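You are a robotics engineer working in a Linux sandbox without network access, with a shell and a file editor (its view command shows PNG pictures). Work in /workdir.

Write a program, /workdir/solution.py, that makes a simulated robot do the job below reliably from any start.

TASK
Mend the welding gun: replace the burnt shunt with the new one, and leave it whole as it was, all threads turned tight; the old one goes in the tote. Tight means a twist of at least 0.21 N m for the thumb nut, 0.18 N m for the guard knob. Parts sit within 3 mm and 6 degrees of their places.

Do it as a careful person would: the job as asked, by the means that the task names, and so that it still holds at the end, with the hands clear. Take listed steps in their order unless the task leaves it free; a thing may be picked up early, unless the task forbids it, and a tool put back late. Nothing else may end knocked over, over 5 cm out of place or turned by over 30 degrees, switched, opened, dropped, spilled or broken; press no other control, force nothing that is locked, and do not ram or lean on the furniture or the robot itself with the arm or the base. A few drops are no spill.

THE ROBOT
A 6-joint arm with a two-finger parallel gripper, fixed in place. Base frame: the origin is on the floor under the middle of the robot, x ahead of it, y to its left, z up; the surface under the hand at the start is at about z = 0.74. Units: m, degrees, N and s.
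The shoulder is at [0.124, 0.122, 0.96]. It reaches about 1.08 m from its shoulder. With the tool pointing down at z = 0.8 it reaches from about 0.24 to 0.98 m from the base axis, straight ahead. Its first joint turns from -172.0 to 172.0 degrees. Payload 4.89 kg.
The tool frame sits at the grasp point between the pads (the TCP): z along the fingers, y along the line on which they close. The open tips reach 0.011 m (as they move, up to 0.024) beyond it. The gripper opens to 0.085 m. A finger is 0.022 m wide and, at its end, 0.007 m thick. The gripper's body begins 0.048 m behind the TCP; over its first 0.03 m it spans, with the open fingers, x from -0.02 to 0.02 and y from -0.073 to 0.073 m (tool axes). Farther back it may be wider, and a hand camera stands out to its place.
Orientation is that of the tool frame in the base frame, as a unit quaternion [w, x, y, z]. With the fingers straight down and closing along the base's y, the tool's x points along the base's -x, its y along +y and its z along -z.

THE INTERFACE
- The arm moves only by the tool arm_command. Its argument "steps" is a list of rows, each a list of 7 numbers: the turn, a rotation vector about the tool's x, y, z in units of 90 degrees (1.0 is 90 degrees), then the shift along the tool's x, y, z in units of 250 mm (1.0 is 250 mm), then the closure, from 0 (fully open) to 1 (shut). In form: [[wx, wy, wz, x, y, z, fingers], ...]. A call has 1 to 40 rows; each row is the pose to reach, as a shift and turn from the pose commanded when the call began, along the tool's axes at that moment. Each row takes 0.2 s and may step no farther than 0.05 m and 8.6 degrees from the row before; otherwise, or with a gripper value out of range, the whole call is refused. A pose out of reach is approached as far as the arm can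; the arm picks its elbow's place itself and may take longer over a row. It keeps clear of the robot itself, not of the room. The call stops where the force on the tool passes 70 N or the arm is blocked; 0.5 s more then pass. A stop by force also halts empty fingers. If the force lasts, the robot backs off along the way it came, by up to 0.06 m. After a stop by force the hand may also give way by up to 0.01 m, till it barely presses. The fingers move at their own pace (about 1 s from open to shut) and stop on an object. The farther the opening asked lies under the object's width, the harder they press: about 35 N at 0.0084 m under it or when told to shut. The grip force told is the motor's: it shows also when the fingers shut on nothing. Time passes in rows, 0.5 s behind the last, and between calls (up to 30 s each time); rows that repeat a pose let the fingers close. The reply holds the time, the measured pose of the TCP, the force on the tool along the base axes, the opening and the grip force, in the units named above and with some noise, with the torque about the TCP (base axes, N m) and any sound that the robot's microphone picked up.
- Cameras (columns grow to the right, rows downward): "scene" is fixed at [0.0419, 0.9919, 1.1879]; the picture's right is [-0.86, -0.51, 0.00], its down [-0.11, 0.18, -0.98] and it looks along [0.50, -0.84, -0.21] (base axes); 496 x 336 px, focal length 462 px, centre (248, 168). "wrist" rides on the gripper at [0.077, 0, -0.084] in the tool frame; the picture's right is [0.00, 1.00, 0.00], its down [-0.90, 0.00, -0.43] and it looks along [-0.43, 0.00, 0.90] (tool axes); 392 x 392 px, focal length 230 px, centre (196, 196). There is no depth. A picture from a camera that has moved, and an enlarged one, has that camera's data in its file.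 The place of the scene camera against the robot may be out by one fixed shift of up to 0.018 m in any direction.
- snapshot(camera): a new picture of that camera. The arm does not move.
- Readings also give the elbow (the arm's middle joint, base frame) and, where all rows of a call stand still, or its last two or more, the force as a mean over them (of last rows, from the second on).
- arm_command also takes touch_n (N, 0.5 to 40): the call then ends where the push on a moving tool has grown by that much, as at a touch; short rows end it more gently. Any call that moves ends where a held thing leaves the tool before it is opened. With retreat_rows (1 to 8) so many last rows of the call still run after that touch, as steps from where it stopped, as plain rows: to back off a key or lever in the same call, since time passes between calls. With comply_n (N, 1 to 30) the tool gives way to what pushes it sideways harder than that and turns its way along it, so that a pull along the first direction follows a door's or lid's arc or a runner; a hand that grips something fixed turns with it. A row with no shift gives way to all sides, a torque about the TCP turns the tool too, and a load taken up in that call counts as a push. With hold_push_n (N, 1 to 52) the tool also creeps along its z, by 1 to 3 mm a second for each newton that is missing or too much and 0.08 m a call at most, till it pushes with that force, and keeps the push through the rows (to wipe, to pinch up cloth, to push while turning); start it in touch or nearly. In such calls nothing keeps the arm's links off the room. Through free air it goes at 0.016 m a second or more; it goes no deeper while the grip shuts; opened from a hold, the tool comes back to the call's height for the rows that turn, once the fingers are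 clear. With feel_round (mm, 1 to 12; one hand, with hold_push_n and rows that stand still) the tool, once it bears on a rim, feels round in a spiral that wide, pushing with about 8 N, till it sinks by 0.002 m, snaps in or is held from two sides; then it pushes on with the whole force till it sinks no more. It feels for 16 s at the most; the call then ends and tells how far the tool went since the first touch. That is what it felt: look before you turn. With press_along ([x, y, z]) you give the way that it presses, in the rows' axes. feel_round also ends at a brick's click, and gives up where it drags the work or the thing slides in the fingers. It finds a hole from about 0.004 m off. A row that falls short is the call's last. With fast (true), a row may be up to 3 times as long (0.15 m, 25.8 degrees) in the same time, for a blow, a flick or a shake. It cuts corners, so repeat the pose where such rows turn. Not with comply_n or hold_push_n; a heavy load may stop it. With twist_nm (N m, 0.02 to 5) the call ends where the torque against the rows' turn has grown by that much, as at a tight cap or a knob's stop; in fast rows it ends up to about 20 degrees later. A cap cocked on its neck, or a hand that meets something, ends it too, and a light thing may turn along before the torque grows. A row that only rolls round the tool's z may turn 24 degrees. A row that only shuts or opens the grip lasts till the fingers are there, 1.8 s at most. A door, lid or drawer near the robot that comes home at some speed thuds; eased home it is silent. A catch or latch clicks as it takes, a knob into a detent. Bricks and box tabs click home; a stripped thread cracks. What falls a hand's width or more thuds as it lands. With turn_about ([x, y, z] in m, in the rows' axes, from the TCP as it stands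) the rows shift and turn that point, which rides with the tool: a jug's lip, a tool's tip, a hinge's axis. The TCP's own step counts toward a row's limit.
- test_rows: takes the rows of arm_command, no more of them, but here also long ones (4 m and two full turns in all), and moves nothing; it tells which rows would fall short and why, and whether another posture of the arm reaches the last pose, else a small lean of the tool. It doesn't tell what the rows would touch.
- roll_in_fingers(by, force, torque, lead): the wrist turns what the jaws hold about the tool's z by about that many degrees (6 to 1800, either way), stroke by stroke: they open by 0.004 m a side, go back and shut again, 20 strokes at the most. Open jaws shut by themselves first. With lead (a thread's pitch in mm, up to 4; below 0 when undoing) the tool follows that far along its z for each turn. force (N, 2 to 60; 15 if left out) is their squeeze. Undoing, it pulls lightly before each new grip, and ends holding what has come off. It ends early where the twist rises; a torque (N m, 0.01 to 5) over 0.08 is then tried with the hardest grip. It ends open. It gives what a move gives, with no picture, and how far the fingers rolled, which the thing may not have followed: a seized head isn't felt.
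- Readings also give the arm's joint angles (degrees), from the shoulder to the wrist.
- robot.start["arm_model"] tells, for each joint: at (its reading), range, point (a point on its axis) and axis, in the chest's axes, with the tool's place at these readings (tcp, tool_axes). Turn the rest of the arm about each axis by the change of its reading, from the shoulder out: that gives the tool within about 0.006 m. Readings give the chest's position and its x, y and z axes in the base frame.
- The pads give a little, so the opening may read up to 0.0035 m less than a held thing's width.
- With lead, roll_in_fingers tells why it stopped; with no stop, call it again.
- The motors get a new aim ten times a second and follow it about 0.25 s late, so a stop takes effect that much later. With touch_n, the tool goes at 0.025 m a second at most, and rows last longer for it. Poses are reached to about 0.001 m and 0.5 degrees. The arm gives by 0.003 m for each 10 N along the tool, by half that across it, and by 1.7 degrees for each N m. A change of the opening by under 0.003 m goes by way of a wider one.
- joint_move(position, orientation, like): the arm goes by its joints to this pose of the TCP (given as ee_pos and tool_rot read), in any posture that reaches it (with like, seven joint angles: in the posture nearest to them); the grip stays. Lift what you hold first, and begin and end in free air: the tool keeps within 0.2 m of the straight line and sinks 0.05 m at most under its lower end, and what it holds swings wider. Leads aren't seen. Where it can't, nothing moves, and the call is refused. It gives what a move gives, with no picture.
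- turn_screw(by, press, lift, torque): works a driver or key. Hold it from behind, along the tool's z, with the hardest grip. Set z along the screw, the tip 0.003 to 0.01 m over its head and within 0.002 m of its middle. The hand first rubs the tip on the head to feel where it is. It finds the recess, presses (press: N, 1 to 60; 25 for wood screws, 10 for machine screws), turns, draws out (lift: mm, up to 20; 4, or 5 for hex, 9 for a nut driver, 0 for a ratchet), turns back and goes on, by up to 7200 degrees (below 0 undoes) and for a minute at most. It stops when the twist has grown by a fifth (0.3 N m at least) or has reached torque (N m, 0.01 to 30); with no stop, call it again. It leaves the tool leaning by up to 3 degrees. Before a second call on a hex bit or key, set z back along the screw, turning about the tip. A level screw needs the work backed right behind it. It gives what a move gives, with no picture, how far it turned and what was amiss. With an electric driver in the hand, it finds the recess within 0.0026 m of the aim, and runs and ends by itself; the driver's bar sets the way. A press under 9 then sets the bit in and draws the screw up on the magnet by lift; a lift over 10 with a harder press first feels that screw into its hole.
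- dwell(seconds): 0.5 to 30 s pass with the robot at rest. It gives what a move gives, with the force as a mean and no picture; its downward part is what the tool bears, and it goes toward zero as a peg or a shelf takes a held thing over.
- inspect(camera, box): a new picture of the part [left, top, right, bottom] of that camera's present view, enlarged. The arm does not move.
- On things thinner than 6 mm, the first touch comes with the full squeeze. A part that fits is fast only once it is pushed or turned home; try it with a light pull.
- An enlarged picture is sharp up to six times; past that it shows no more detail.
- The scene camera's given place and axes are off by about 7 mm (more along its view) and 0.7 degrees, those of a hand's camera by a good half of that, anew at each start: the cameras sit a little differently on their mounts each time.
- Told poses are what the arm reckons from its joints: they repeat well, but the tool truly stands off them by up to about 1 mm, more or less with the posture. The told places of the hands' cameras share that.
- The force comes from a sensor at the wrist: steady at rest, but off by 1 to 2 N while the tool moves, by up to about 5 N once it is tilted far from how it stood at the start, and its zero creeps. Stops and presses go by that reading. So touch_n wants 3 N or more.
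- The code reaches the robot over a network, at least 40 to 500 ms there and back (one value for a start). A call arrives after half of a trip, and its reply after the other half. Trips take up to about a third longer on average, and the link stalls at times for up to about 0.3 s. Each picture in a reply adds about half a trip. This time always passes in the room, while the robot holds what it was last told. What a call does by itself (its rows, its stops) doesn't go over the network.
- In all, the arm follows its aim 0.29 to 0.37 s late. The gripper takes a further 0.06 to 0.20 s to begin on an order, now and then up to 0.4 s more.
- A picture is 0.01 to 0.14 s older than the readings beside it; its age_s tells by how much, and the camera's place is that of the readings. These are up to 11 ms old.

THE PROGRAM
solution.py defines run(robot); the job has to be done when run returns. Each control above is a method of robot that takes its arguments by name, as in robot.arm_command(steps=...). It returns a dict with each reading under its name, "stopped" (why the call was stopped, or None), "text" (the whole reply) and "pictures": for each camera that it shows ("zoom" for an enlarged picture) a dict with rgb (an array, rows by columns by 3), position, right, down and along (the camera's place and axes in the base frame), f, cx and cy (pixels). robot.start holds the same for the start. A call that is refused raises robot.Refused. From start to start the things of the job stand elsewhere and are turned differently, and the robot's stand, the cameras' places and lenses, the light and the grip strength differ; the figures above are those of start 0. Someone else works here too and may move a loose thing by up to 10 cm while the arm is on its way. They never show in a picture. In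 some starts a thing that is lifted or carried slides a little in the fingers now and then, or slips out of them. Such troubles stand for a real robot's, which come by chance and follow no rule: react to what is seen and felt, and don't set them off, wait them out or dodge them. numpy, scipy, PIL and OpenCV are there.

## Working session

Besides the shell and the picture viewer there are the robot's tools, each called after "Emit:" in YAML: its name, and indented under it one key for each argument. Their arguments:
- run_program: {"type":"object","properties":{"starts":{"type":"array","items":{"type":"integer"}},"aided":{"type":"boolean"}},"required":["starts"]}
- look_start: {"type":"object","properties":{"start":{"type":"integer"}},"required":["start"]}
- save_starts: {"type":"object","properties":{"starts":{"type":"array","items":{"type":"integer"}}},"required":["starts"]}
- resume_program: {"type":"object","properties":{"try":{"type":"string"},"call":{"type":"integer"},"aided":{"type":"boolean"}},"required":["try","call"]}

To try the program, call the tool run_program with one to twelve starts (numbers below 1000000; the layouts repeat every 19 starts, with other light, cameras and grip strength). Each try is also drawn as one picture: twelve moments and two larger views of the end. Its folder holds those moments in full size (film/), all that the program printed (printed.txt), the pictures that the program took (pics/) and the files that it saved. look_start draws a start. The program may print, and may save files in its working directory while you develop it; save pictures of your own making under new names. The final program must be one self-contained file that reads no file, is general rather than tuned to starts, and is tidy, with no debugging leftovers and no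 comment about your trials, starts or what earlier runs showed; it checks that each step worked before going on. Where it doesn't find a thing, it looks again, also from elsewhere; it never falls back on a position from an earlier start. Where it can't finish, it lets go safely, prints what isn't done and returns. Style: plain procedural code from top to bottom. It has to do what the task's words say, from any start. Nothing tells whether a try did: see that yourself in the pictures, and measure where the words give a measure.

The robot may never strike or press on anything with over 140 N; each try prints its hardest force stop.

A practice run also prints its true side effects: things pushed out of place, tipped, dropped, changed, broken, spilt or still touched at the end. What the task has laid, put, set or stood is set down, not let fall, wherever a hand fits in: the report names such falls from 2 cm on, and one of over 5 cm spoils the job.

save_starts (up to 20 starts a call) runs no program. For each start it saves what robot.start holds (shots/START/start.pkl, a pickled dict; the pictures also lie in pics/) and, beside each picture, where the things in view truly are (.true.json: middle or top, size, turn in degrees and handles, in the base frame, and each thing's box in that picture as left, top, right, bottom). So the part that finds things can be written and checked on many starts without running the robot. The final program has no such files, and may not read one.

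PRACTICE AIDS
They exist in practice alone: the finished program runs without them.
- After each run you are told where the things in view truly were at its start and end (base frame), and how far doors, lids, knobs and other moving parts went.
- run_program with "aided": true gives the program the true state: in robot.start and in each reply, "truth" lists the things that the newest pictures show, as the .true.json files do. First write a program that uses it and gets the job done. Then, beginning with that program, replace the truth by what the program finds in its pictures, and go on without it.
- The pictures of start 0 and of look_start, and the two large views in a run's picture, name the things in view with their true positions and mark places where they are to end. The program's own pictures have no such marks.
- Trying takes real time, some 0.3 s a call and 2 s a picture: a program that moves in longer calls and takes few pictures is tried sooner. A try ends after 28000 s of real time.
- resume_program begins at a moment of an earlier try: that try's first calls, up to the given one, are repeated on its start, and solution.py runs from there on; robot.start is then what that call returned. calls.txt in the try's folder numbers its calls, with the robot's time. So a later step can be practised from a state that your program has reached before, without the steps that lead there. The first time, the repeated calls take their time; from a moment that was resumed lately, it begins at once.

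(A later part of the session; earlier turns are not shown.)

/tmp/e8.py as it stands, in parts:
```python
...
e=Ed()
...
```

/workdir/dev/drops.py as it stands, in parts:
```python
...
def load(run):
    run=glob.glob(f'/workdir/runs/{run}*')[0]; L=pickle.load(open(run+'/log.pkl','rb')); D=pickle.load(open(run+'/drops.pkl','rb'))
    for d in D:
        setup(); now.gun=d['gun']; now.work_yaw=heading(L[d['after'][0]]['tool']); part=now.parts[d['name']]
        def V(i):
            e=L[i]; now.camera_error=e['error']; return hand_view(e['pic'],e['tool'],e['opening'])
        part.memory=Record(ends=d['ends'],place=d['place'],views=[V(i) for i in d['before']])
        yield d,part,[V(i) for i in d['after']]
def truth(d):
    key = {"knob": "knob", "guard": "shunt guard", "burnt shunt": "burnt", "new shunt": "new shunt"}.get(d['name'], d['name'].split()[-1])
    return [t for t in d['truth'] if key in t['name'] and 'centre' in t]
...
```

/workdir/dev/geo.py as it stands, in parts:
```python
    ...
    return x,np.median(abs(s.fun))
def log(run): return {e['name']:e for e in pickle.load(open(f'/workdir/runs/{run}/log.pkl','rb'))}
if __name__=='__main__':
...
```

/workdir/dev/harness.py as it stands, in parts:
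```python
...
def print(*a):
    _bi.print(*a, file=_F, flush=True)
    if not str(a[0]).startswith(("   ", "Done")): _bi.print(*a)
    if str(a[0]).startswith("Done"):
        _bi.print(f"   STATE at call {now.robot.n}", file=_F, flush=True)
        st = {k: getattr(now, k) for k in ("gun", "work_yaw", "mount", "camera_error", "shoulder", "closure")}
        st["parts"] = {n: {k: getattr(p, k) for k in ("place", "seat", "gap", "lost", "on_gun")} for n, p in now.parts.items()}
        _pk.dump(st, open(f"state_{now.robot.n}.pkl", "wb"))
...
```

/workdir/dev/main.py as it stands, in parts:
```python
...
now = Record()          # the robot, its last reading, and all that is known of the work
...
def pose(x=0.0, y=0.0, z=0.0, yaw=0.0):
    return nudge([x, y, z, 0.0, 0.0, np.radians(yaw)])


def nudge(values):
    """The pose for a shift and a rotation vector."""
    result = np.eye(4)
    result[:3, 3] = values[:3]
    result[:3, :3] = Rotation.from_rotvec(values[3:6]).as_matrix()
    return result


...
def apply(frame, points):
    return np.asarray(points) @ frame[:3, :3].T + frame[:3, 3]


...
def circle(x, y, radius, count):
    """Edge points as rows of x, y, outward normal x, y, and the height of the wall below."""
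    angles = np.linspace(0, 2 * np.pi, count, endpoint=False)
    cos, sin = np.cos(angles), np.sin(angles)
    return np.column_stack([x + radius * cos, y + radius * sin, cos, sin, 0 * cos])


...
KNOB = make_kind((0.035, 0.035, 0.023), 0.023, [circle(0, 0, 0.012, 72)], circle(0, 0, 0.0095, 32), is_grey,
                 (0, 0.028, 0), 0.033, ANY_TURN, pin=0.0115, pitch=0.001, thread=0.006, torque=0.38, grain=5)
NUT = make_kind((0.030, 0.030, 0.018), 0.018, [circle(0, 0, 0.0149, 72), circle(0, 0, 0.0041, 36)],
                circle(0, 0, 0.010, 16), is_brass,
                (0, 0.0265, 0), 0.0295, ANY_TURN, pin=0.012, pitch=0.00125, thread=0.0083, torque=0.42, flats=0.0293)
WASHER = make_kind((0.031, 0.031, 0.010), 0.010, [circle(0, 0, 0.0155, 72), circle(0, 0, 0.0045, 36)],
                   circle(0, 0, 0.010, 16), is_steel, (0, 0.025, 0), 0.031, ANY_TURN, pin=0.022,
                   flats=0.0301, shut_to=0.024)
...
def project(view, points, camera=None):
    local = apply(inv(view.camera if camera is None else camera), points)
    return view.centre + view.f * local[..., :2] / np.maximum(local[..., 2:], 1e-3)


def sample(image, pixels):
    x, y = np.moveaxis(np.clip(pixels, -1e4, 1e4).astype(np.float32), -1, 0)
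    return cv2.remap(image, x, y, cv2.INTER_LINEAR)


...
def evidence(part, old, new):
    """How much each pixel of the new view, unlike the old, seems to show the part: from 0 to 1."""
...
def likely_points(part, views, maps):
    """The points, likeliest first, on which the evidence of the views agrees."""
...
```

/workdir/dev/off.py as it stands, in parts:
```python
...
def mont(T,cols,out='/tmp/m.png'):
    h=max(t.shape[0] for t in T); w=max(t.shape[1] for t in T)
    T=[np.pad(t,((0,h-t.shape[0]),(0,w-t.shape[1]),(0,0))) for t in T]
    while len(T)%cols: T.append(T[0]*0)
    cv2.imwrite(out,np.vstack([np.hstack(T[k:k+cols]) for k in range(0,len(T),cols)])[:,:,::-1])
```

```bash
cd /workdir; for s in 11; do grep -v "^   #" runs/035_start$s/log.txt | grep -v "STATE\|HOLD\|NONE" | cut -c1-260 | sed -n '/take off the rear nut/,$p' | head -90; done
```

```text
Done: take off the rear nut.
   @31 front washer OK r0.012 free=False score0.89 sup0.96 vis1.00 merit1.85 next1.04 at[0.3495, 0.5624, 0.8155] h-135.0 tl0.0 err([-0.5, 0.4, -0.5], -0.0, 0)
DROP front washer at [-0.171 -0.     0.106]
Trying again: the front washer was let go on purpose.
   LOCATE front washer [([-0.149, -0.0, 0.005], [0.0, 0.0, 180.0]), ([0.097, -0.047, 0.08], [0.0, 0.0, 180.0]), ([0.068, -0.038, 0.115], [0.0, 0.0, 180.0])] TRUE [([-0.148, -0.001, 0.005], -13, 0)]
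   @36 front washer OK r0.025 free=True score0.91 sup0.99 vis1.00 merit1.90 next0.00 at[0.292, 0.5021, 0.7381] h-135.0 tl0.8 err([-0.0, -0.9, -1.9], 13.0, 0)
   @41 front washer OK r0.012 free=False score0.95 sup0.99 vis1.00 merit1.94 next1.00 at[0.2916, 0.5028, 0.7395] h-135.0 tl0.0 err([-0.4, -0.2, -0.5], 13.0, 0)
Done: take off the front washer.
   @46 rear washer OK r0.012 free=False score0.86 sup0.94 vis1.00 merit1.80 next0.97 at[0.4416, 0.6542, 0.8155] h-135.0 tl0.0 err([-0.4, 0.2, -0.5], -0.0, 0)
Done: take off the rear washer.
   @51 burnt shunt OK r0.012 free=False score0.69 sup0.68 vis1.00 merit1.37 next0.00 at[0.3957, 0.6089, 0.8095] h-134.9 tl0.0 err([-0.3, 0.9, -0.5], 0.1, 0)
   @52 tote OK r0.120 free=False score0.48 sup0.86 vis0.50 merit1.82 next1.49 at[0.7168, 0.4602, 0.7395] h-18.6 tl0.0 err([0.8, -1.8, -0.5], 0.4, None)
   @53 burnt shunt OK r0.030 free=False score0.93 sup0.82 vis1.00 merit1.75 next0.90 at[0.7163, 0.4606, 0.7435] h161.4 tl0.0 err([-0.7, 0.6, -0.5], 0.4, 0)
Done: lay the burnt shunt in the tote.
   @58 new shunt OK r0.100 free=False score0.98 sup0.74 vis1.00 merit1.72 next0.75 at[0.0947, 0.6282, 0.7395] h74.3 tl0.0 err([-0.3, 0.2, -0.5], 0.3, 0)
   @59 new shunt OK r0.012 free=True score0.79 sup0.97 vis0.93 merit1.82 next1.17 at[0.396, 0.6084, 0.8517] h-134.8 tl0.8 err([-0.0, 0.4, -1.3], 0.2, 0)
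   @60 new shunt OK r0.006 free=True score0.66 sup0.72 vis1.00 merit1.39 next0.00 at[0.3953, 0.6083, 0.8089] h43.5 tl3.9 err([-0.7, 0.3, -1.1], -1.5, 0)
Done: fit the new shunt.
Trying again: the rear washer is not where it was.
   LOCATE rear washer [([0.088, 0.131, 0.095], [0.0, 0.0, 180.0]), ([0.112, 0.15, 0.045], [0.0, 0.0, 180.0]), ([0.048, 0.107, 0.085], [0.0, 0.0, 180.0])] TRUE [([0.088, 0.127, 0.094], -19, 0)]
   @77 rear washer OK r0.025 free=True score0.91 sup0.94 vis1.00 merit1.84 next0.00 at[0.3682, 0.761, 0.8264] h-135.0 tl0.2 err([0.2, -0.0, -1.6], 19.0, 0)
   @82 rear washer OK r0.012 free=False score0.92 sup0.93 vis1.00 merit1.85 next0.00 at[0.3675, 0.7605, 0.8275] h-135.0 tl0.0 err([-0.5, -0.5, -0.5], 19.0, 0)
Trying again: the rear washer slipped out of the fingers.
   LOCATE rear washer [([0.098, -0.057, 0.065], [0.0, 0.0, 180.0]), ([0.118, -0.081, 0.01], [0.0, 0.0, 180.0]), ([0.086, -0.028, 0.105], [0.0, 0.0, 180.0])] TRUE [([0.088, 0.127, 0.094], -19, 0)]
   @90 rear washer OK r0.025 free=True score0.92 sup0.98 vis1.00 merit1.91 next0.00 at[0.3679, 0.7614, 0.8268] h-135.0 tl0.2 err([-0.1, 0.4, -1.2], 19.0, 0)
   @95 rear washer OK r0.012 free=False score0.92 sup0.96 vis1.00 merit1.88 next0.76 at[0.3674, 0.7611, 0.8275] h-135.0 tl0.0 err([-0.6, 0.1, -0.5], 19.0, 0)
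DROP rear washer at [0.07  0.032 0.107]
Trying again: the rear washer was let go on purpose.
   LOCATE rear washer [([0.082, 0.096, 0.095], [0.0, 0.0, 180.0]), ([0.067, 0.068, 0.145], [0.0, 0.0, 180.0]), ([0.118, 0.149, 0.015], [0.0, 0.0, 180.0])] TRUE [([0.083, 0.102, 0.094], -13, 0)]
   @100 rear washer OK r0.025 free=True score0.92 sup0.95 vis1.00 merit1.88 next0.00 at[0.3824, 0.7397, 0.8264] h-135.0 tl0.4 err([0.4, 0.7, -1.6], 13.0, 0)
   @105 rear washer OK r0.012 free=False score0.94 sup0.96 vis1.00 merit1.91 next0.81 at[0.382, 0.7394, 0.8275] h-135.0 tl0.0 err([-0.0, 0.4, -0.5], 13.0, 0)
   @106 rear washer OK r0.012 free=True score0.81 sup1.00 vis0.77 merit2.00 next0.00 at[0.4419, 0.6552, 0.846] h-134.8 tl0.3 err([-0.1, 0.2, -1.0], 17.2, 0)
   @107 rear washer OK r0.012 free=False score0.81 sup1.00 vis0.77 merit2.00 next0.00 at[0.4417, 0.6551, 0.8462] h-134.8 tl0.0 err([-0.3, 0.1, -0.8], 17.2, 0)
   @108 rear washer OK r0.006 free=True score0.86 sup0.95 vis1.00 merit1.82 next0.00 at[0.4419, 0.6542, 0.8151] h-135.0 tl0.0 err([-0.1, 0.2, -0.9], 17.0, 0)
Done: fit the rear washer.
   @113 front washer OK r0.012 free=False score0.95 sup1.00 vis1.00 merit1.95 next0.73 at[0.2756, 0.4876, 0.7395] h-135.1 tl0.0 err([-0.4, -0.4, -0.5], 17.9, 0)
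DROP front washer at [-0.065 -0.     0.107]
Trying again: the front washer was let go on purpose.
   LOCATE front washer [([-0.091, 0.015, 0.025], [0.0, 0.0, 180.0]), ([-0.17, 0.021, 0.005], [0.0, 0.0, 180.0]), ([0.07, -0.023, 0.11], [0.0, 0.0, 180.0])] TRUE [([-0.092, 0.016, 0.026], 7, 94), ([0.065, -0.001, 0.082], -17, 0)]
   @120 front washer OK r0.025 free=True score0.75 sup0.71 vis1.00 merit1.46 next1.44 at[0.4445, 0.6521, 0.827] h-134.4 tl14.0 err([2.5, -1.9, 11.0], 17.6, 0)
   FETCH front washer merit -0.0312 tcp [-0.091, 0.015, 0.037] h 135 tilt 0 w 0.049 upright [0. 0.]
Trying again: the fingers met something beside the front washer.
   LOCATE front washer [([-0.091, 0.015, 0.02], [0.0, 0.0, 180.0]), ([-0.17, 0.021, 0.005], [0.0, 0.0, 180.0]), ([-0.149, 0.0, 0.005], [0.0, 0.0, 180.0])] TRUE [([-0.092, 0.016, 0.026], 7, 94)]
   FETCH front washer merit -0.034 tcp [-0.091, 0.015, 0.032] h -45 tilt 0 w 0.049 upright [0. 0.]
Trying again: the fingers met something beside the front washer.
   LOCATE front washer [([-0.091, 0.015, 0.02], [0.0, 0.0, 180.0]), ([-0.17, 0.021, 0.005], [0.0, 0.0, 180.0]), ([-0.149, 0.0, 0.01], [0.0, 0.0, 180.0])] TRUE [([-0.092, 0.016, 0.026], 7, 94), ([0.065, -0.001, 0.082], -17, 0)]
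   FETCH front washer merit -0.0416 tcp [-0.091, 0.015, 0.032] h 165 tilt 0 w 0.049 upright [0. 0.]
Trying again: the fingers met something beside the front washer.
   LOCATE front washer [([-0.091, 0.015, 0.025], [0.0, 0.0, 180.0]), ([-0.17, 0.021, 0.005], [0.0, 0.0, 180.0]), ([-0.062, -0.184, 0.065], [0.0, 0.0, 180.0])] TRUE [([-0.092, 0.016, 0.026], 7, 94), ([0.065, -0.001, 0.082], -17, 0)]
   FETCH front washer merit -0.0429 tcp [-0.091, 0.015, 0.037] h -165 tilt 0 w 0.049 upright [0. 0.]
Trying again: the fingers met something beside the front washer.
   LOCATE front washer [([-0.091, 0.015, 0.025], [0.0, 0.0, 180.0]), ([-0.17, 0.021, 0.005], [0.0, 0.0, 180.0]), ([-0.149, 0.0, 0.01], [0.0, 0.0, 180.0])] TRUE [([-0.092, 0.016, 0.026], 7, 94), ([0.065, -0.001, 0.082], -17, 0)]
   FETCH front washer merit -0.0475 tcp [-0.091, 0.015, 0.037] h 105 tilt 0 w 0.049 upright [0. 0.]
Trying again: the fingers met something beside the front washer.
   LOCATE front washer [([-0.091, 0.015, 0.025], [0.0, 0.0, 180.0]), ([-0.17, 0.021, 0.005], [0.0, 0.0, 180.0]), ([-0.149, 0.0, 0.005], [0.0, 0.0, 180.0])] TRUE [([-0.092, 0.016, 0.026], 7, 94), ([0.065, -0.001, 0.082], -17, 0)]
   FETCH front washer merit -0.0483 tcp [-0.091, 0.015, 0.037] h -75 tilt 0 w 0.049 upright [0. 0.]
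Trying again: the fingers met something beside the front washer.
   LOCATE front washer [([-0.091, 0.015, 0.025], [0.0, 0.0, 180.0]), ([-0.17, 0.021, 0.005], [0.0, 0.0, 180.0]), ([0.093, -0.038, 0.08], [0.0, 0.0, 180.0])] TRUE [([-0.092, 0.016, 0.026], 7, 94), ([0.065, -0.001, 0.082], -17, 0)]
   FETCH front washer merit -0.0483 tcp [-0.091, 0.015, 0.037] h -15 tilt 0 w 0.049 upright [0. 0.]
Trying again: the fingers met something beside the front washer.
   LOCATE front washer [([-0.091, 0.015, 0.02], [0.0, 0.0, 180.0]), ([-0.17, 0.021, 0.005], [0.0, 0.0, 180.0]), ([0.095, -0.04, 0.08], [0.0, 0.0, 180.0])] TRUE [([-0.092, 0.016, 0.026], 7, 94), ([0.065, -0.001, 0.082], -17, 0)]
   FETCH front washer merit -0.0558 tcp [-0.091, 0.015, 0.032] h -135 tilt 0 w 0.049 upright [0. 0.]
Trying again: the hand met something on its way.
   LOCATE front washer [([-0.091, 0.015, 0.025], [0.0, 0.0, 180.0]), ([-0.17, 0.021, 0.005], [0.0, 0.0, 180.0]), ([-0.149, 0.0, 0.005], [0.0, 0.0, 180.0])] TRUE [([-0.092, 0.016, 0.026], 7, 94), ([0.065, -0.001, 0.082], -17, 0)]
   FETCH front washer merit -0.0558 tcp [-0.091, 0.015, 0.037] h -105 tilt 0 w 0.049 upright [0. 0.]
Trying again: the hand met something on its way.
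   LOCATE front washer [([-0.091, 0.015, 0.025], [0.0, 0.0, 180.0]), ([-0.17, 0.021, 0.005], [0.0, 0.0, 180.0]), ([0.074, -0.023, 0.105], [0.0, 0.0, 180.0])] TRUE [([-0.092, 0.016, 0.026], 7, 94), ([0.065, -0.001, 0.082], -17, 0)]
   @291 front washer OK r0.025 free=True score0.83 sup0.89 vis1.00 merit1.72 next1.46 at[0.4419, 0.654, 0.8147] h-135.0 tl0.6 err([-0.1, -0.0, -1.3], 17.0, 0)
   @296 front washer OK r0.012 free=False score0.87 sup0.95 vis1.00 merit1.83 next0.89 at[0.4415, 0.6537, 0.8155] h-135.0 tl0.0 err([-0.5, -0.3, -0.5], 17.0, 0)
DROP front washer at [-0.066  0.001  0.15 ]
Trying again: the front washer was let go on purpose.
   LOCATE front washer [([0.034, -0.007, 0.085], [0.0, 0.0, 180.0]), ([0.064, -0.011, 0.01], [0.0, 0.0, 180.0]), ([0.117, -0.047, 0.045], [0.0, 0.0, 180.0])] TRUE [([-0.092, 0.016, 0.026], 7, 94), ([0.044, -0.008, 0.082], -3, 179)]
   @301 front washer OK r0.025 free=True score0.95 sup0.99 vis1.00 merit1.94 next0.00 at[0.4328, 0.6345, 0.8145] h-135.0 tl0.9 err([-0.2, 0.5, -1.5], 3.0, 179)
   @306 front washer OK r0.012 free=False score0.96 sup1.00 vis1.00 merit1.96 next0.00 at[0.4325, 0.6344, 0.8155] h-135.0 tl0.0 err([-0.5, 0.4, -0.5], 3.0, 179)
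   @307 front washer OK r0.012 free=True score0.82 sup0.99 vis0.82 merit1.99 next0.00 at[0.3494, 0.5635, 0.8389] h-134.9 tl2.1 err([0.4, 0.5, -1.1], 18.1, 177)
   @308 front washer OK r0.006 free=True score0.86 sup0.94 vis1.00 merit1.80 next1.21 at[0.3499, 0.5622, 0.8148] h-135.0 tl0.1 err([-0.1, 0.2, -1.2], 18.0, 180)
Done: fit the front washer.
   @313 rear nut OK r0.012 free=False score0.98 sup0.91 vis1.00 merit1.88 next0.00 at[0.176, 0.8139, 0.7395] h-135.1 tl0.0 err([-0.0, -0.1, -0.5], 17.9, 0)
   @314 rear nut OK r0.012 free=True score0.80 sup1.00 vis0.75 merit2.00 next0.00 at[0.4405, 0.6535, 0.846] h-135.1 tl1.5 err([-0.5, -0.5, 0.0], 17.9, 1)
   @315 rear nut OK r0.012 free=False score0.79 sup0.79 vis0.75 merit1.79 next0.00 at[0.4404, 0.6538, 0.8464] h-135.1 tl0.0 err([-0.6, -0.2, 0.4], 17.9, 1)
   @316 rear nut OK r0.006 free=True score0.93 sup1.00 vis1.00 merit1.93 next0.00 at[0.442, 0.6554, 0.8237] h-135.0 tl0.1 err([0.0, 1.4, -2.3], 20.0, 0)
Done: fit the rear nut.
   @321 front nut OK r0.012 free=False score0.98 sup0.97 vis1.00 merit1.95 next0.00 at[0.1903, 0.4036, 0.7395] h-135.4 tl0.0 err([-0.7, -0.4, -0.5], 16.6, 0)
   @322 front nut OK r0.012 free=True score0.80 sup1.00 vis0.75 merit2.00 next0.00 at[0.3488, 0.5615, 0.8467] h-134.7 tl1.8 err([-1.2, -0.5, -0.3], 17.3, 0)
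   @323 front nut OK r0.012 free=False score0.78 sup0.72 vis0.75 merit1.72 next0.00 at[0.3489, 0.5615, 0.8471] h-134.7 tl0.0 err([-1.1, -0.5, 0.1], 17.3, 0)
   @324 front nut OK r0.006 free=True score0.94 sup1.00 vis1.00 merit1.94 next0.00 at[0.3501, 0.5629, 0.8237] h-135.0 tl0.2 err([0.1, 0.9, -2.3], 54.0, 0)
Done: fit the front nut.
   @329 guard OK r0.100 free=False score0.88 sup0.82 vis0.90 merit1.79 next1.05 at[0.5295, 0.2907, 0.7395] h-134.8 tl0.0 err([-0.5, -0.3, -0.5], 0.2, 0)
Trying again: the guard slipped out of the fingers.
   LOCATE guard [([-0.124, -0.321, 0.017], [-0.0, 0.0, -0.0])] TRUE [([-0.122, -0.319, 0.017], 0, 0)]
```

```bash
cd /workdir; for s in 2 14 12; do echo == $s; grep -v "^   #" runs/035_start$s/log.txt | grep -v "STATE\|HOLD\|NONE" | cut -c1-220 | sed -n '/DROP guard/,$p' | head -48; done
```

```text
== 2
DROP guard at [-0.093  0.061  0.15 ]
Trying again: the guard was let go on purpose.
   LOCATE guard [([-0.184, 0.139, 0.02], [177.0, 2.0, -60.0])] TRUE [([-0.184, 0.141, 0.016], 119, 180)]
   FETCH guard merit -0.0038 tcp [-0.198, 0.165, 0.034] h 120 tilt 3 w 0.074 upright [   0.89 -160.  ]
Trying again: the guard does not stand level yet.
   LOCATE guard [([-0.249, 0.144, 0.02], [-179.0, 2.0, -2.0])] TRUE [([-0.249, 0.146, 0.016], -2, 180)]
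   FETCH guard merit -0.002 tcp [-0.219, 0.142, 0.031] h 178 tilt 1 w 0.074 upright [   0.89 -160.  ]
Trying again: the guard does not stand level yet.
   LOCATE guard [([-0.253, 0.148, 0.02], [-179.0, 2.0, -4.0])] TRUE [([-0.253, 0.15, 0.016], 176, 180)]
   FETCH guard merit -0.0021 tcp [-0.224, 0.146, 0.031] h 176 tilt 1 w 0.074 upright [   0.89 -160.  ]
Trying again: the guard does not stand level yet.
   LOCATE guard [([-0.253, 0.149, 0.021], [-179.0, 2.0, -4.0])] TRUE [([-0.253, 0.152, 0.016], -4, 180)]
   FETCH guard merit -0.0021 tcp [-0.224, 0.147, 0.032] h 176 tilt 1 w 0.074 upright [   0.89 -160.  ]
Trying again: the guard does not stand level yet.
   LOCATE guard [([-0.255, 0.146, 0.024], [25.0, 0.0, -3.0])] TRUE [([-0.254, 0.148, 0.016], 177, 180)]
   @161 guard OK r0.025 free=True score0.83 sup0.61 vis1.00 merit1.45 next1.39 at[0.1781, 0.3965, 0.7325] h42.2 tl9.8 err([-4.9, 4.5, -7.5], 0.2, 180)
Trying again: the hand met something on its way.
Trying again: the guard is not where it was.
   LOCATE guard [([-0.247, 0.156, 0.022], [-174.0, -0.0, -1.0])] TRUE [([-0.251, 0.161, 0.016], -1, 180)]
   @184 guard OK r0.025 free=True score0.88 sup0.66 vis1.00 merit1.54 next1.34 at[0.1756, 0.3958, 0.7276] h-137.7 tl10.9 err([-0.4, -7.2, -12.4], -1.7, 180)
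Trying again: the fingers met something beside the guard.
Trying again: the guard is not where it was.
   LOCATE guard [([-0.247, 0.156, 0.022], [-174.0, -0.0, 0.0])] TRUE [([-0.251, 0.161, 0.016], -1, 180)]
   @207 guard OK r0.025 free=True score0.89 sup0.83 vis1.00 merit1.72 next1.72 at[0.1724, 0.4011, 0.713] h-135.5 tl7.5 err([-3.6, -1.9, -27.0], 0.5, 180)
   @212 guard OK r0.100 free=False score0.75 sup0.57 vis0.92 merit1.39 next1.17 at[0.1735, 0.4049, 0.713] h-136.4 tl0.0 err([-2.5, 1.9, -27.0], -0.4, 180)
Trying again: the fingers met something beside the guard.
   @217 guard OK r0.100 free=False score0.76 sup0.52 vis0.92 merit1.35 next1.00 at[0.1744, 0.404, 0.713] h-136.5 tl0.0 err([-1.6, 1.0, -27.0], -0.5, 180)
Trying again: the fingers met something beside the guard.
Stopped: the guard is not where it was. Not done: fit the guard; fit the knob.
== 14
DROP guard at [-0.066  0.034  0.15 ]
Trying again: the guard was let go on purpose.
   LOCATE guard [([-0.235, 0.038, 0.027], [-179.0, 2.0, 36.0])] TRUE [([-0.237, 0.037, 0.016], -145, 180)]
   FETCH guard merit -0.0029 tcp [-0.211, 0.055, 0.038] h -144 tilt 1 w 0.074 upright [   0.89 -160.  ]
Trying again: the guard does not stand level yet.
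   LOCATE guard [([-0.273, 0.125, 0.024], [-177.0, -2.0, -3.0])] TRUE [([-0.269, 0.126, 0.016], -3, 180)]
   FETCH guard merit -0.0021 tcp [-0.243, 0.123, 0.038] h 178 tilt 3 w 0.074 upright [   0.89 -160.  ]
Trying again: the guard does not stand level yet.
   LOCATE guard [([-0.276, 0.123, 0.025], [32.0, -0.0, 0.0])] TRUE [([-0.273, 0.125, 0.016], -180, 180)]
   @116 guard OK r0.025 free=True score0.72 sup0.81 vis1.00 merit1.53 next1.30 at[0.1915, 0.4356, 0.72] h45.8 tl13.6 err([6.5, 2.6, -20.0], 0.8, 180)
Trying again: the fingers met something beside the guard.
Trying again: the guard is not where it was.
   LOCATE guard [([-0.27, 0.121, 0.027], [178.0, -1.0, 1.0])] TRUE [([-0.273, 0.125, 0.016], -180, 180)]
   @139 guard OK r0.025 free=True score0.84 sup0.86 vis1.00 merit1.70 next1.62 at[0.1852, 0.4326, 0.7091] h45.4 tl0.5 err([0.2, -0.4, -30.9], 0.4, 180)
   @144 guard OK r0.100 free=False score0.66 sup0.69 vis0.92 merit1.41 next1.00 at[0.1852, 0.4327, 0.7091] h45.4 tl0.0 err([0.2, -0.3, -30.9], 0.4, 180)
Trying again: the fingers met something beside the guard.
   @149 guard OK r0.100 free=False score0.68 sup0.65 vis0.90 merit1.41 next0.92 at[0.1854, 0.4326, 0.7091] h45.4 tl0.0 err([0.4, -0.4, -30.9], 0.4, 180)
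Trying again: the fingers met something beside the guard.
   @154 guard OK r0.100 free=False score0.69 sup0.72 vis0.92 merit1.47 next0.96 at[0.1851, 0.4324, 0.7091] h45.4 tl0.0 err([0.1, -0.6, -30.9], 0.4, 180)
Trying again: the fingers met something beside the guard.
   @159 guard OK r0.100 free=False score0.68 sup0.67 vis0.92 merit1.41 next0.94 at[0.185, 0.4325, 0.7091] h45.5 tl0.0 err([-0.0, -0.5, -30.9], 0.5, 180)
Trying again: the fingers met something beside the guard.
   @164 guard OK r0.100 free=False score0.67 sup0.64 vis0.92 merit1.37 next0.91 at[0.1849, 0.4322, 0.7091] h45.3 tl0.0 err([-0.1, -0.8, -30.9], 0.3, 180)
Trying again: the fingers met something beside the guard.
   @169 guard OK r0.100 free=False score0.68 sup0.63 vis0.90 merit1.39 next0.89 at[0.1851, 0.4324, 0.7091] h45.4 tl0.0 err([0.1, -0.6, -30.9], 0.4, 180)
Trying again: the fingers met something beside the guard.
   @174 guard OK r0.100 free=False score0.69 sup0.70 vis0.92 merit1.45 next0.91 at[0.1853, 0.4321, 0.7091] h45.3 tl0.0 err([0.3, -0.9, -30.9], 0.3, 180)
Stopped: the fingers met something beside the guard. Not done: fit the guard; fit the knob.
== 12
DROP guard at [-0.27   0.139  0.112]
Trying again: the guard was let go on purpose.
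   LOCATE guard [([-0.27, 0.136, 0.019], [7.0, 0.0, -1.0])] TRUE [([-0.274, 0.139, 0.016], -2, 0)]
   @102 guard OK r0.025 free=True score0.97 sup1.00 vis1.00 merit1.97 next1.07 at[0.174, 0.4418, 0.7408] h42.5 tl0.4 err([0.0, -0.2, 0.8], -0.5, 0)
   @107 guard OK r0.100 free=False score0.87 sup1.00 vis0.89 merit1.98 next1.01 at[0.1739, 0.4421, 0.74] h42.5 tl0.0 err([-0.1, 0.1, 0.0], -0.5, 0)
DROP guard at [-0.     0.     0.151]
Trying again: the guard was let go on purpose.
   LOCATE guard [([-0.016, -0.005, 0.091], [5.0, -14.0, 8.0])] TRUE [([-0.019, 0.001, 0.103], -174, 12)]
   @112 guard OK r0.025 free=True score0.73 sup0.99 vis0.87 merit1.83 next0.90 at[0.4539, 0.5265, 0.8264] h50.8 tl11.6 err([1.9, 2.5, 18.4], -0.2, 12)
   FETCH guard merit 0.0068 tcp [-0.046, -0.002, 0.116] h -174 tilt 0 w 0.074 upright [0. 0.]
Trying again: the fingers met something beside the guard.
   LOCATE guard [([-0.015, -0.004, 0.092], [5.0, -14.0, 8.0])] TRUE [([-0.019, 0.001, 0.103], -174, 12)]
   @128 guard OK r0.025 free=True score0.74 sup0.99 vis0.87 merit1.85 next0.92 at[0.4544, 0.5263, 0.8263] h50.8 tl11.8 err([2.4, 2.3, 18.3], -0.2, 12)
   FETCH guard merit 0.0038 tcp [0.044, 0.007, 0.116] h -174 tilt 0 w 0.074 upright [0. 0.]
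   @133 guard OK r0.252 free=False score0.98 sup1.00 vis1.00 merit1.98 next0.98 at[0.1799, 0.447, 0.74] h-134.8 tl0.0 err([-0.1, -1.0, 0.0], 0.2, 0)
   @138 guard OK r0.100 free=False score0.88 sup1.00 vis0.89 merit1.99 next1.17 at[0.1798, 0.4471, 0.74] h-134.8 tl0.0 err([-0.2, -0.9, 0.0], 0.2, 0)
   @139 guard OK r0.012 free=True score0.56 sup0.97 vis0.65 merit1.84 next0.00 at[0.4668, 0.5368, 0.8561] h-135.3 tl0.4 err([-0.2, -0.2, 0.1], -0.3, 1)
   @140 guard OK r0.006 free=True score0.85 sup1.00 vis0.89 merit1.96 next0.00 at[0.4667, 0.5363, 0.8275] h-134.8 tl0.1 err([-0.3, -0.7, -0.5], 0.2, 0)
Done: fit the guard.
   @145 knob OK r0.012 free=False score0.83 sup0.99 vis1.00 merit1.82 next0.00 at[0.4166, 0.3173, 0.74] h-135.3 tl0.0 err([-0.4, -0.7, 0.0], 0.7, 0)
   @146 knob OK r0.012 free=True score0.85 sup0.93 vis1.00 merit1.78 next0.00 at[0.5039, 0.4994, 0.8811] h-135.0 tl0.2 err([-0.1, -0.6, -0.9], 1.0, 0)
   @147 knob OK r0.012 free=False score0.83 sup0.96 vis1.00 merit1.79 next0.86 at[0.5036, 0.4991, 0.8819] h-135.0 tl0.0 err([-0.4, -0.9, -0.1], 1.0, 0)
   @148 knob OK r0.006 free=True score0.82 sup0.94 vis1.00 merit1.76 next1.16 at[0.5037, 0.5006, 0.86] h-135.1 tl0.8 err([0.7, -0.4, -1.0], 51.9, 0)
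Done: fit the knob.
```

```bash
cd /workdir/dev; cat show.py drops.py refit.py; python - <<'E'
import pickle,collections
L=pickle.load(open('../runs/035_start13/log.pkl','rb'))
print(collections.Counter((e['pic']['rgb'].shape, round(e['pic']['f'])) for e in L).most_common(12))
print(L[16]['truth'])
E
grep -h "zoom\|enlarg" ../runs/035_start13/calls.txt | head -3; head -5 ../runs/035_start13/calls.txt; ls ../runs/035_start13
```

```text
# show.py run cols scale idx...
import sys
from off import *
setup(); run=glob.glob(f'/workdir/runs/{sys.argv[1]}*')[0]; L=pickle.load(open(run+'/log.pkl','rb')); T=[]
idx=[]
for a in sys.argv[4:]:
    idx+= list(range(int(a.split('-')[0]),min(len(L),int(a.split('-')[1])+1))) if '-' in a else [int(a)]
sc=float(sys.argv[3])
for i in idx:
    e=L[i]; now.camera_error=e['error']; v=hand_view(e['pic'],e['tool'],e['opening']); v.seen[:]=1
    im=draw(v,getattr(M,e['fits'][0][0]),e['fits'][0][1],sc) if e['fits'] else draw(v,sc=sc)
    im=im.copy(); cv2.putText(im,f"@{i} #{e['n']}",(3,12),0,0.45,(0,255,0)); T.append(im)
mont(T,int(sys.argv[2]))
# drops.py run [k...] : show before/after/evidence for located drops
import sys
from off import *
def load(run):
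    run=glob.glob(f'/workdir/runs/{run}*')[0]; L=pickle.load(open(run+'/log.pkl','rb')); D=pickle.load(open(run+'/drops.pkl','rb'))
    for d in D:
        setup(); now.gun=d['gun']; now.work_yaw=heading(L[d['after'][0]]['tool']); part=now.parts[d['name']]
        def V(i):
            e=L[i]; now.camera_error=e['error']; return hand_view(e['pic'],e['tool'],e['opening'])
        part.memory=Record(ends=d['ends'],place=d['place'],views=[V(i) for i in d['before']])
        yield d,part,[V(i) for i in d['after']]
def truth(d):
    key = {"knob": "knob", "guard": "shunt guard", "burnt shunt": "burnt", "new shunt": "new shunt"}.get(d['name'], d['name'].split()[-1])
    return [t for t in d['truth'] if key in t['name'] and 'centre' in t]
if __name__=='__main__':
    T=[]
    for k,(d,part,views) in enumerate(load(sys.argv[1])):
        if sys.argv[2:] and str(k) not in sys.argv[2:]: continue
        maps=[evidence(part,o,n) for o,n in zip(part.memory.views,views)]
        g=d['guesses'][0] if d['guesses'] else part.memory.place
        for v,m in zip(views,maps):
            c=project(v,apply(g,(0,0,part.kind.size[2]/2))); r=30 if part.kind.is_round else 65; sc=196/(2*r)
            A=np.array([[sc,0,98-sc*c[0]],[0,sc,98-sc*c[1]]])
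            a=cv2.warpAffine(np.clip(v.image,0,255).astype('u1'),A,(196,196)); b=cv2.warpAffine(np.dstack([m*255]*3).astype('u1'),A,(196,196))
            if not part.kind.is_round:
                for x,y in project(v,apply(g,part.kind.skin[:,:3]))@A[:,:2].T+A[:,2]: cv2.circle(b,(int(x),int(y)),1,(255,0,255),-1)
            T+=[a,b]
    mont(T,8)
import sys,time
from drops import *
T=[]; M.DEBUG=len(sys.argv)<3
for run in sys.argv[1:]:
  for k,(d,part,views) in enumerate(load(run.split(':')[0])):
    if ':' in run and str(k) not in run.split(':')[1].split(','): continue
    t0=time.time()
    maps=[evidence(part,o,n) for o,n in zip(part.memory.views,views)]
    pts=likely_points(part,views,maps); t1=time.time()
    if not pts: print(run,k,'none'); continue
    g=fit_silhouettes(part.kind,views,maps,pts[0]) if not part.kind.is_round else pose(*pts[0])@pose(z=-part.kind.top/2)
    c=apply(g,(0,0,part.kind.size[2]/2)); tr=min(truth(d),key=lambda t:norm(c-t['centre'])) if truth(d) else None
    print(run,k,d['name'],'at',np.round(apply(inv(now.gun),c),3),'err',tr and np.round((c-tr['centre'])*1e3),'pt',tr and np.round((pts[0]-tr['centre'])*1e3),'tilt',round(np.degrees(np.arccos(g[2,2]))),tr and tr['tilt'],'dyaw',tr and round(wrap(heading(g)-tr['yaw']-90,180)),'t',round(t1-t0,1),round(time.time()-t1,1))
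    for v,m in zip(views,maps):
        cc=project(v,c); r=30 if part.kind.is_round else 65; sc=196/(2*r)
        A=np.array([[sc,0,98-sc*cc[0]],[0,sc,98-sc*cc[1]]])
        a=cv2.warpAffine(np.clip(v.image,0,255).astype('u1'),A,(196,196)); b=cv2.warpAffine(np.dstack([m*255]*3).astype('u1'),A,(196,196))
        if not part.kind.is_round:
            for x,y in project(v,apply(g,part.kind.skin[:,:3]))@A[:,:2].T+A[:,2]: cv2.circle(b,(int(x),int(y)),1,(255,0,255),-1)
        else: cv2.circle(b,(98,98),2,(255,0,255),-1)
        T+=[a,b]
mont(T,8)
[(((392, 392, 3), 230), 126), (((392, 392, 3), 1101), 5), (((392, 392, 3), 1088), 4), (((392, 392, 3), 645), 2), (((392, 392, 3), 1003), 2), (((392, 392, 3), 1114), 2), (((392, 392, 3), 885), 2), (((392, 392, 3), 1038), 2), (((392, 392, 3), 772), 1), (((392, 392, 3), 636), 1), (((392, 392, 3), 722), 1), (((392, 392, 3), 1026), 1)]
[{'name': 'new shunt', 'centre': [0.248, 0.574, 0.761], 'size': [0.032, 0.164, 0.043], 'yaw': -155.0, 'tilt': 0, 'foot_top_z': [0.74, 0.783]}, {'name': 'pressure washer', 'centre': [0.491, 0.421, 0.821], 'size': [0.031, 0.029, 0.01], 'yaw': -45.0, 'tilt': 0, 'foot_top_z': [0.816, 0.826]}, {'name': 'pressure washer', 'centre': [0.583, 0.513, 0.821], 'size': [0.031, 0.029, 0.01], 'yaw': -45.0, 'tilt': 0, 'foot_top_z': [0.816, 0.826]}, {'name': 'shunt guard', 'centre': [0.537, 0.467, 0.844], 'size': [0.132, 0.176, 0.033], 'yaw': -45.0, 'tilt': 0, 'foot_top_z': [0.828, 0.861]}, {'name': 'guard knob', 'centre': [0.476, 0.261, 0.756], 'size': [0.034, 0.032, 0.023], 'yaw': 77.0, 'tilt': 90, 'foot_top_z': [0.735, 0.777]}, {'name': 'burnt shunt', 'centre': [0.537, 0.467, 0.831], 'size': [0.032, 0.164, 0.043], 'yaw': -45.0, 'tilt': 0, 'foot_top_z': [0.81, 0.853]}, {'name': 'tote', 'top': [0.843, 0.225, 0.744], 'size':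 [0.198, 0.098], 'yaw': -34.0}, {'name': 'tote', 'centre': [0.843, 0.225, 0.757], 'size': [0.21, 0.11, 0.035], 'yaw': -34.0, 'tilt': 0, 'foot_top_z': [0.74, 0.775]}]
1 0.2 s snapshot
2 4.2 s arm_command
3 4.5 s snapshot
4 8.4 s arm_command
5 10.4 s arm_command
calls.txt
drops.pkl
film
film.png
log.pkl
log.txt
pics
printed.txt
solution.py
state_28.pkl
```

```bash
cd /workdir/dev; cat off.py; python - <<'E'
from off import *
T=[]
for run,idx in (('035_start13',[11,16,33,47,85]),('035_start3',[88,188,201]),('035_start11',[116,118,125]),('035_start6',[99,87,111,82]),('035_start12',[145])):
    L=pickle.load(open(f'/workdir/runs/{run}/log.pkl','rb'))
    for i in idx:
        im=L[i]['pic']['rgb'].astype('u1').copy(); im=cv2.resize(im,(300,300),interpolation=cv2.INTER_AREA); cv2.putText(im,f'{run[4:]} @{i}',(3,12),0,0.45,(0,255,0)); T.append(im)
mont(T,4)
E
```

```text
# offline helpers
import main as M, numpy as np, cv2, pickle, glob
from main import *
def setup():
    now.camera_error=np.eye(4); now.held=None; now.aside=None; now.blocked=[]; now.shoulder=np.array([.06,0,.96])
    now.parts={name: Record(name=name, kind=kind, offset=offset, place=None, on_gun=True) for name, kind, offset in PARTS}
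def T4(p,R):
    T=np.eye(4); T[:3,:3]=R; T[:3,3]=p; return T
def draw(view,kind=None,place=None,sc=1):
    im=view.image.copy(); im[view.seen<0.5]=im[view.seen<0.5]*0.7+[0,60,0]
    im=cv2.resize(np.clip(im,0,255).astype('u1'),None,fx=sc,fy=sc)
    if place is not None:
        xy, outward, wall = kind.edges[:, :2], kind.edges[:, 2:4], kind.edges[:, 4]
        facing = ((apply(inv(place), view.camera[:3, 3])[:2] - xy) * outward).sum(1) > 0
        for x,y in (project(view,apply(place,np.column_stack([xy, kind.top - wall * facing])))+.5)*sc: 
            if 0<=x<im.shape[1] and 0<=y<im.shape[0]: im[int(y),int(x)]=(255,0,255)
    return im
def mont(T,cols,out='/tmp/m.png'):
    h=max(t.shape[0] for t in T); w=max(t.shape[1] for t in T)
    T=[np.pad(t,((0,h-t.shape[0]),(0,w-t.shape[1]),(0,0))) for t in T]
    while len(T)%cols: T.append(T[0]*0)
    cv2.imwrite(out,np.vstack([np.hstack(T[k:k+cols]) for k in range(0,len(T),cols)])[:,:,::-1])
```

View /tmp/m.png

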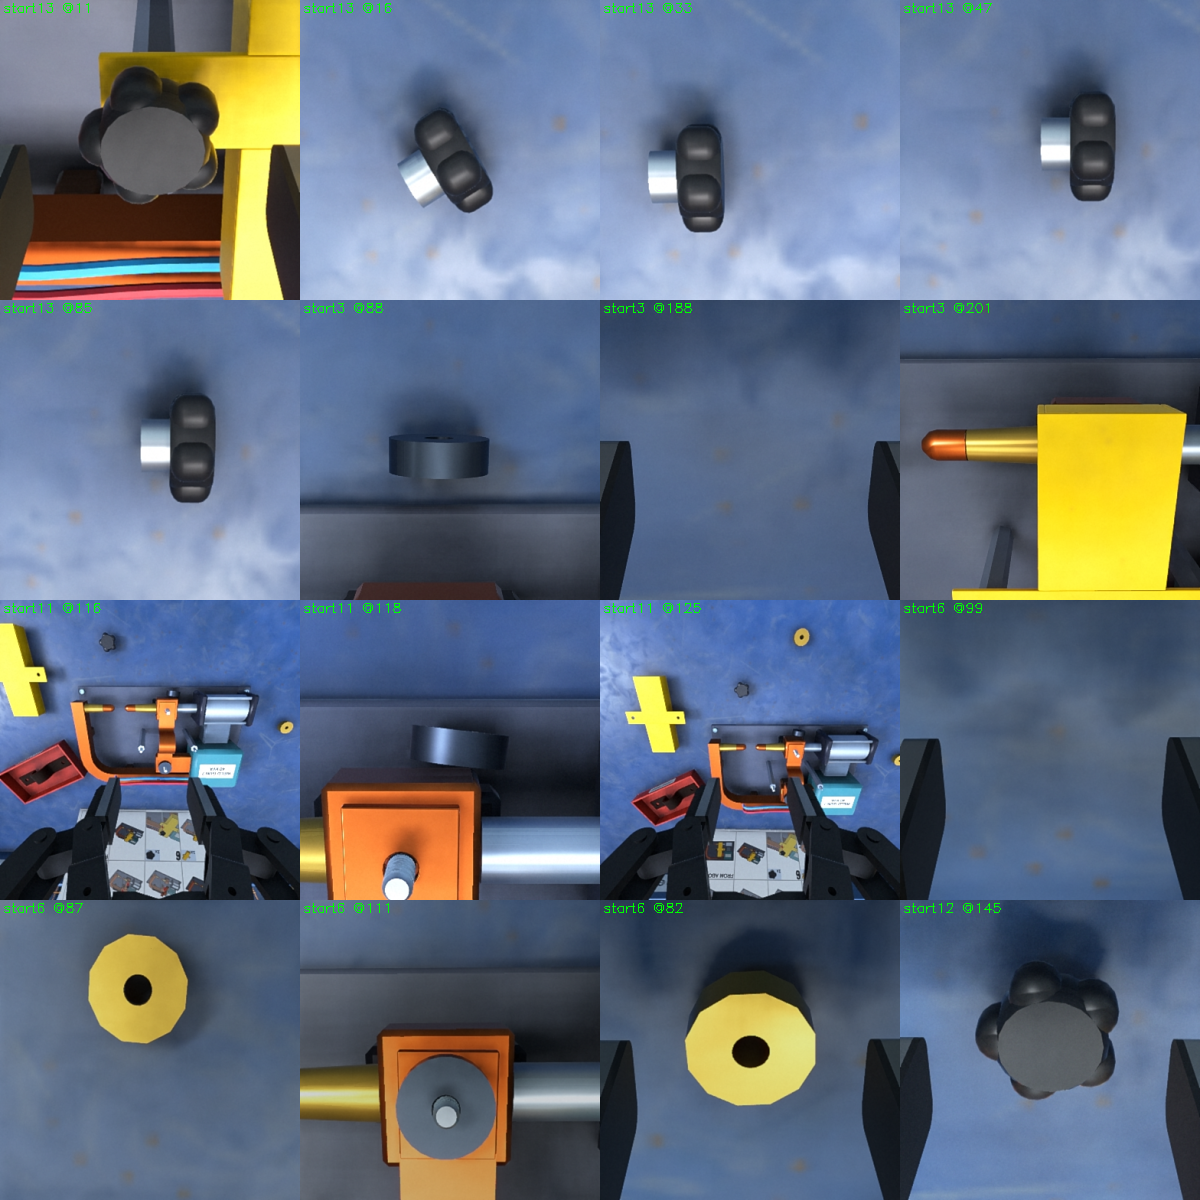

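```bash
cd /workdir/dev; cp main.py main_v3.py; cat > t_round.py <<'E'
import sys,time
from drops import *
def drum(radius, low, high):
    rows=[]
    for r in np.array([1,3,5])/6*radius:
        n=int(2*np.pi*r/0.004)+1
        for x,y,*_ in circle(0,0,r,n):
            rows+=[[x,y,z,0,0,np.pi*r*radius/3/n] for z in (low,high)]
    k=int((high-low)/0.004)+1
    for x,y,nx,ny,_ in circle(0,0,radius,24):
        a=np.pi*radius*(high-low)/24/k
        rows+=[[x,y,low+(j+.5)/k*(high-low),nx*a,ny*a,0] for j in range(k)]
    return np.array(rows)
KNOB.skin=np.vstack([drum(0.008,0,0.009),drum(0.0158,0.009,0.023)]); NUT.skin=drum(0.0147,0,0.018); WASHER.skin=drum(0.0155,0,0.01)
def fit(kind, views, maps, point):
    fields = []
    for view, shown in zip(views, maps):
        fields.append(view.seen*(cv2.GaussianBlur(shown,(0,0),0.5)*2-0.9))
    middle = np.array([0, 0, kind.size[2] / 2])
    def parts(values):
        turns = Rotation.from_euler("xz", values[3:].T, degrees=True).as_matrix()
        points = values[:3].T[:, None] + (kind.skin[:, :3] - middle) @ turns.transpose(0, 2, 1)
        covered = 0.0; area=0
        for view, field in zip(views, fields):
            sight = (view.camera[:3, 3] - point) / norm(view.camera[:3, 3] - point)
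            w=abs(sight @ turns @ kind.skin[:, 3:].T); px=project(view, points)
            covered += (w * sample(field, px)).sum(1); area+=(w*sample(view.seen,px)).sum(1)
        return np.clip(now.gun[2, 3] - points[..., 2].min(1), 0, None) - covered, covered/(area+1e-9)
    bounds = [*np.add.outer(point, (-0.02, 0.02)), (0, 180), (-180, 180)]
    fits = [differential_evolution(lambda v:parts(v)[0], bounds, popsize=20, maxiter=80, tol=0.001, seed=seed, polish=False,vectorized=True, updating="deferred") for seed in range(3)]
    best = min(fits, key=lambda result: result.fun)
    b=best.x
    return nudge([*b[:3], *Rotation.from_euler("xz", b[3:], degrees=True).as_rotvec()]) @ pose(*-middle), -best.fun, parts(b[:,None])[1][0]
T=[]
for run in sys.argv[1:]:
  for k,(d,part,views) in enumerate(load(run.split(':')[0])):
    if ':' in run and str(k) not in run.split(':')[1].split(','): continue
    if not part.kind.is_round: continue
    maps=[evidence(part,o,n) for o,n in zip(part.memory.views,views)]
    pts=likely_points(part,views,maps)
    for j,pt in enumerate(pts):
        g,cov,q=fit(part.kind,views,maps,pt)
        c=apply(g,(0,0,part.kind.size[2]/2)); tr=min(truth(d),key=lambda t:norm(c-t['centre'])) if truth(d) else None
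        ax=(inv(now.gun)@g)[:3,2]
        print(run,k,j,d['name'],'at',np.round(apply(inv(now.gun),c),3),'err',tr and np.round((c-tr['centre'])*1e3),'tilt',round(np.degrees(np.arccos(g[2,2]))),tr and tr['tilt'],'axis',np.round(ax,2),'cov',round(cov*1e3,2),'q',round(q,2))
        if j: continue
        for v,m in zip(views,maps):
            cc=project(v,c); r=22; sc=150/(2*r)
            A=np.array([[sc,0,75-sc*cc[0]],[0,sc,75-sc*cc[1]]])
            a=cv2.warpAffine(np.clip(v.image,0,255).astype('u1'),A,(150,150)); b=cv2.warpAffine(np.dstack([m*255]*3).astype('u1'),A,(150,150))
            for x,y in project(v,apply(g,part.kind.skin[:,:3]))@A[:,:2].T+A[:,2]: b[int(np.clip(y,0,149)),int(np.clip(x,0,149))]=(255,0,255)
            T+=[a,b]
mont(T,8)
E
python t_round.py 035_start13:0,1 035_start3:0,1,2,3,5 035_start11:4 035_start6:1
```

```text
035_start13:0,1 0 0 knob at [-0.192 -0.1    0.012] err [-4. -1. -3.] tilt 178 90 axis [-0.03  0.01 -1.  ] cov 3.89 q 0.89
035_start13:0,1 0 1 knob at [ 0.002 -0.02   0.122] err [ 78. 193. 106.] tilt 61 90 axis [-0.11  0.87  0.49] cov 0.57 q 0.17
035_start13:0,1 0 2 knob at [0.018 0.014 0.038] err [ 65. 228.  23.] tilt 116 90 axis [ 0.13 -0.89 -0.44] cov -0.14 q -0.04
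035_start13:0,1 1 0 knob at [-0.19  -0.128  0.016] err [ 3. -8.  0.] tilt 79 90 axis [ 0.88 -0.43  0.19] cov -0.33 q -0.13
035_start13:0,1 1 1 knob at [-0.179 -0.122  0.017] err [6. 4. 2.] tilt 97 90 axis [-0.72  0.68 -0.13] cov -0.52 q -0.19
035_start13:0,1 1 2 knob at [-0.062 -0.308  0.145] err [220. -45. 130.] tilt 91 90 axis [-0.68 -0.73 -0.01] cov -0.97 q -0.83
035_start3:0,1,2,3,5 0 0 rear nut at [-0.251 -0.058  0.013] err [ 0. -0.  4.] tilt 154 0 axis [ 0.43 -0.   -0.9 ] cov 2.34 q 1.06
035_start3:0,1,2,3,5 0 1 rear nut at [-0.246 -0.051  0.055] err [ 5.  6. 46.] tilt 159 0 axis [ 0.06 -0.35 -0.93] cov 0.88 q 0.49
035_start3:0,1,2,3,5 0 2 rear nut at [-0.098  0.156  0.095] err [154. 213.  86.] tilt 97 0 axis [-0.99  0.   -0.12] cov -1.38 q -0.77
035_start3:0,1,2,3,5 1 0 front washer at [-0.166  0.003  0.016] err [ 4.  3. 10.] tilt 90 0 axis [-0.87  0.49 -0.  ] cov 0.05 q 0.04
035_start3:0,1,2,3,5 1 1 front washer at [ 0.098 -0.008  0.08 ] err [267.  -8.  75.] tilt 56 0 axis [0.83 0.   0.56] cov -0.25 q -0.28
035_start3:0,1,2,3,5 1 2 front washer at [ 0.13  -0.025  0.042] err [300. -25.  37.] tilt 48 0 axis [0.75 0.01 0.66] cov -0.3 q -0.29
035_start3:0,1,2,3,5 2 0 front washer at [-0.122  0.004  0.016] err [-2. -0.  1.] tilt 74 90 axis [-0.96  0.09  0.27] cov 1.28 q 0.55
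035_start3:0,1,2,3,5 2 1 front washer at [-0.167  0.02   0.016] err [-47.  16.   1.] tilt 98 90 axis [-0.01 -0.99 -0.13] cov -0.65 q -0.39
035_start3:0,1,2,3,5 2 2 front washer at [-0.074 -0.025  0.083] err [ 47. -29.  68.] tilt 67 90 axis [ 0.92 -0.07  0.38] cov -0.78 q -0.51
035_start3:0,1,2,3,5 3 0 front washer at [-0.142 -0.101  0.016] err [ 0.  9. 11.] tilt 80 0 axis [ 0.97 -0.16  0.17] cov 0.02 q 0.02
035_start3:0,1,2,3,5 3 1 front washer at [-0.076 -0.002  0.057] err [ 67. 109.  52.] tilt 70 0 axis [ 0.94 -0.01  0.34] cov -0.23 q -0.15
035_start3:0,1,2,3,5 3 2 front washer at [-0.142  0.016  0.016] err [  0. 126.  11.] tilt 85 0 axis [0.59 0.8  0.09] cov -0.51 q -0.32
035_start3:0,1,2,3,5 5 0 front washer at [-0.143 -0.094  0.016] err [-0.  7. 11.] tilt 92 0 axis [-0.8  -0.6  -0.03] cov -0.33 q -0.2
035_start3:0,1,2,3,5 5 1 front washer at [-0.082 -0.005  0.081] err [60. 96. 76.] tilt 78 0 axis [ 0.95 -0.23  0.21] cov -0.81 q -0.56
035_start3:0,1,2,3,5 5 2 front washer at [ 0.089 -0.024  0.127] err [ 23. -24.  46.] tilt 127 0 axis [-0.64  0.48 -0.6 ] cov -0.48 q -0.88
035_start11:4 4 0 front washer at [-0.093  0.018  0.019] err [-2.  1. -7.] tilt 91 94 axis [ 0.97  0.26 -0.01] cov 0.53 q 0.27
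035_start11:4 4 1 front washer at [-0.168  0.02   0.016] err [-56. -51. -10.] tilt 83 94 axis [0.05 0.99 0.13] cov 0.11 q 0.07
035_start11:4 4 2 front washer at [ 0.081 -0.007  0.09 ] err [16.  7.  9.] tilt 49 0 axis [ 0.76 -0.02  0.65] cov -0.13 q -0.15
035_start6:1 1 0 rear nut at [-0.18   0.124  0.015] err [20.  3.  6.] tilt 90 0 axis [-0.93  0.37  0.  ] cov 0.53 q 0.22
035_start6:1 1 1 rear nut at [-0.207  0.119  0.016] err [-7. -1.  6.] tilt 97 0 axis [ 0.99  0.03 -0.11] cov 0.23 q 0.19
035_start6:1 1 2 rear nut at [ 0.092 -0.029  0.14 ] err [ 291. -150.  131.] tilt 127 0 axis [-0.8 -0.  -0.6] cov -0.57 q -0.88
```

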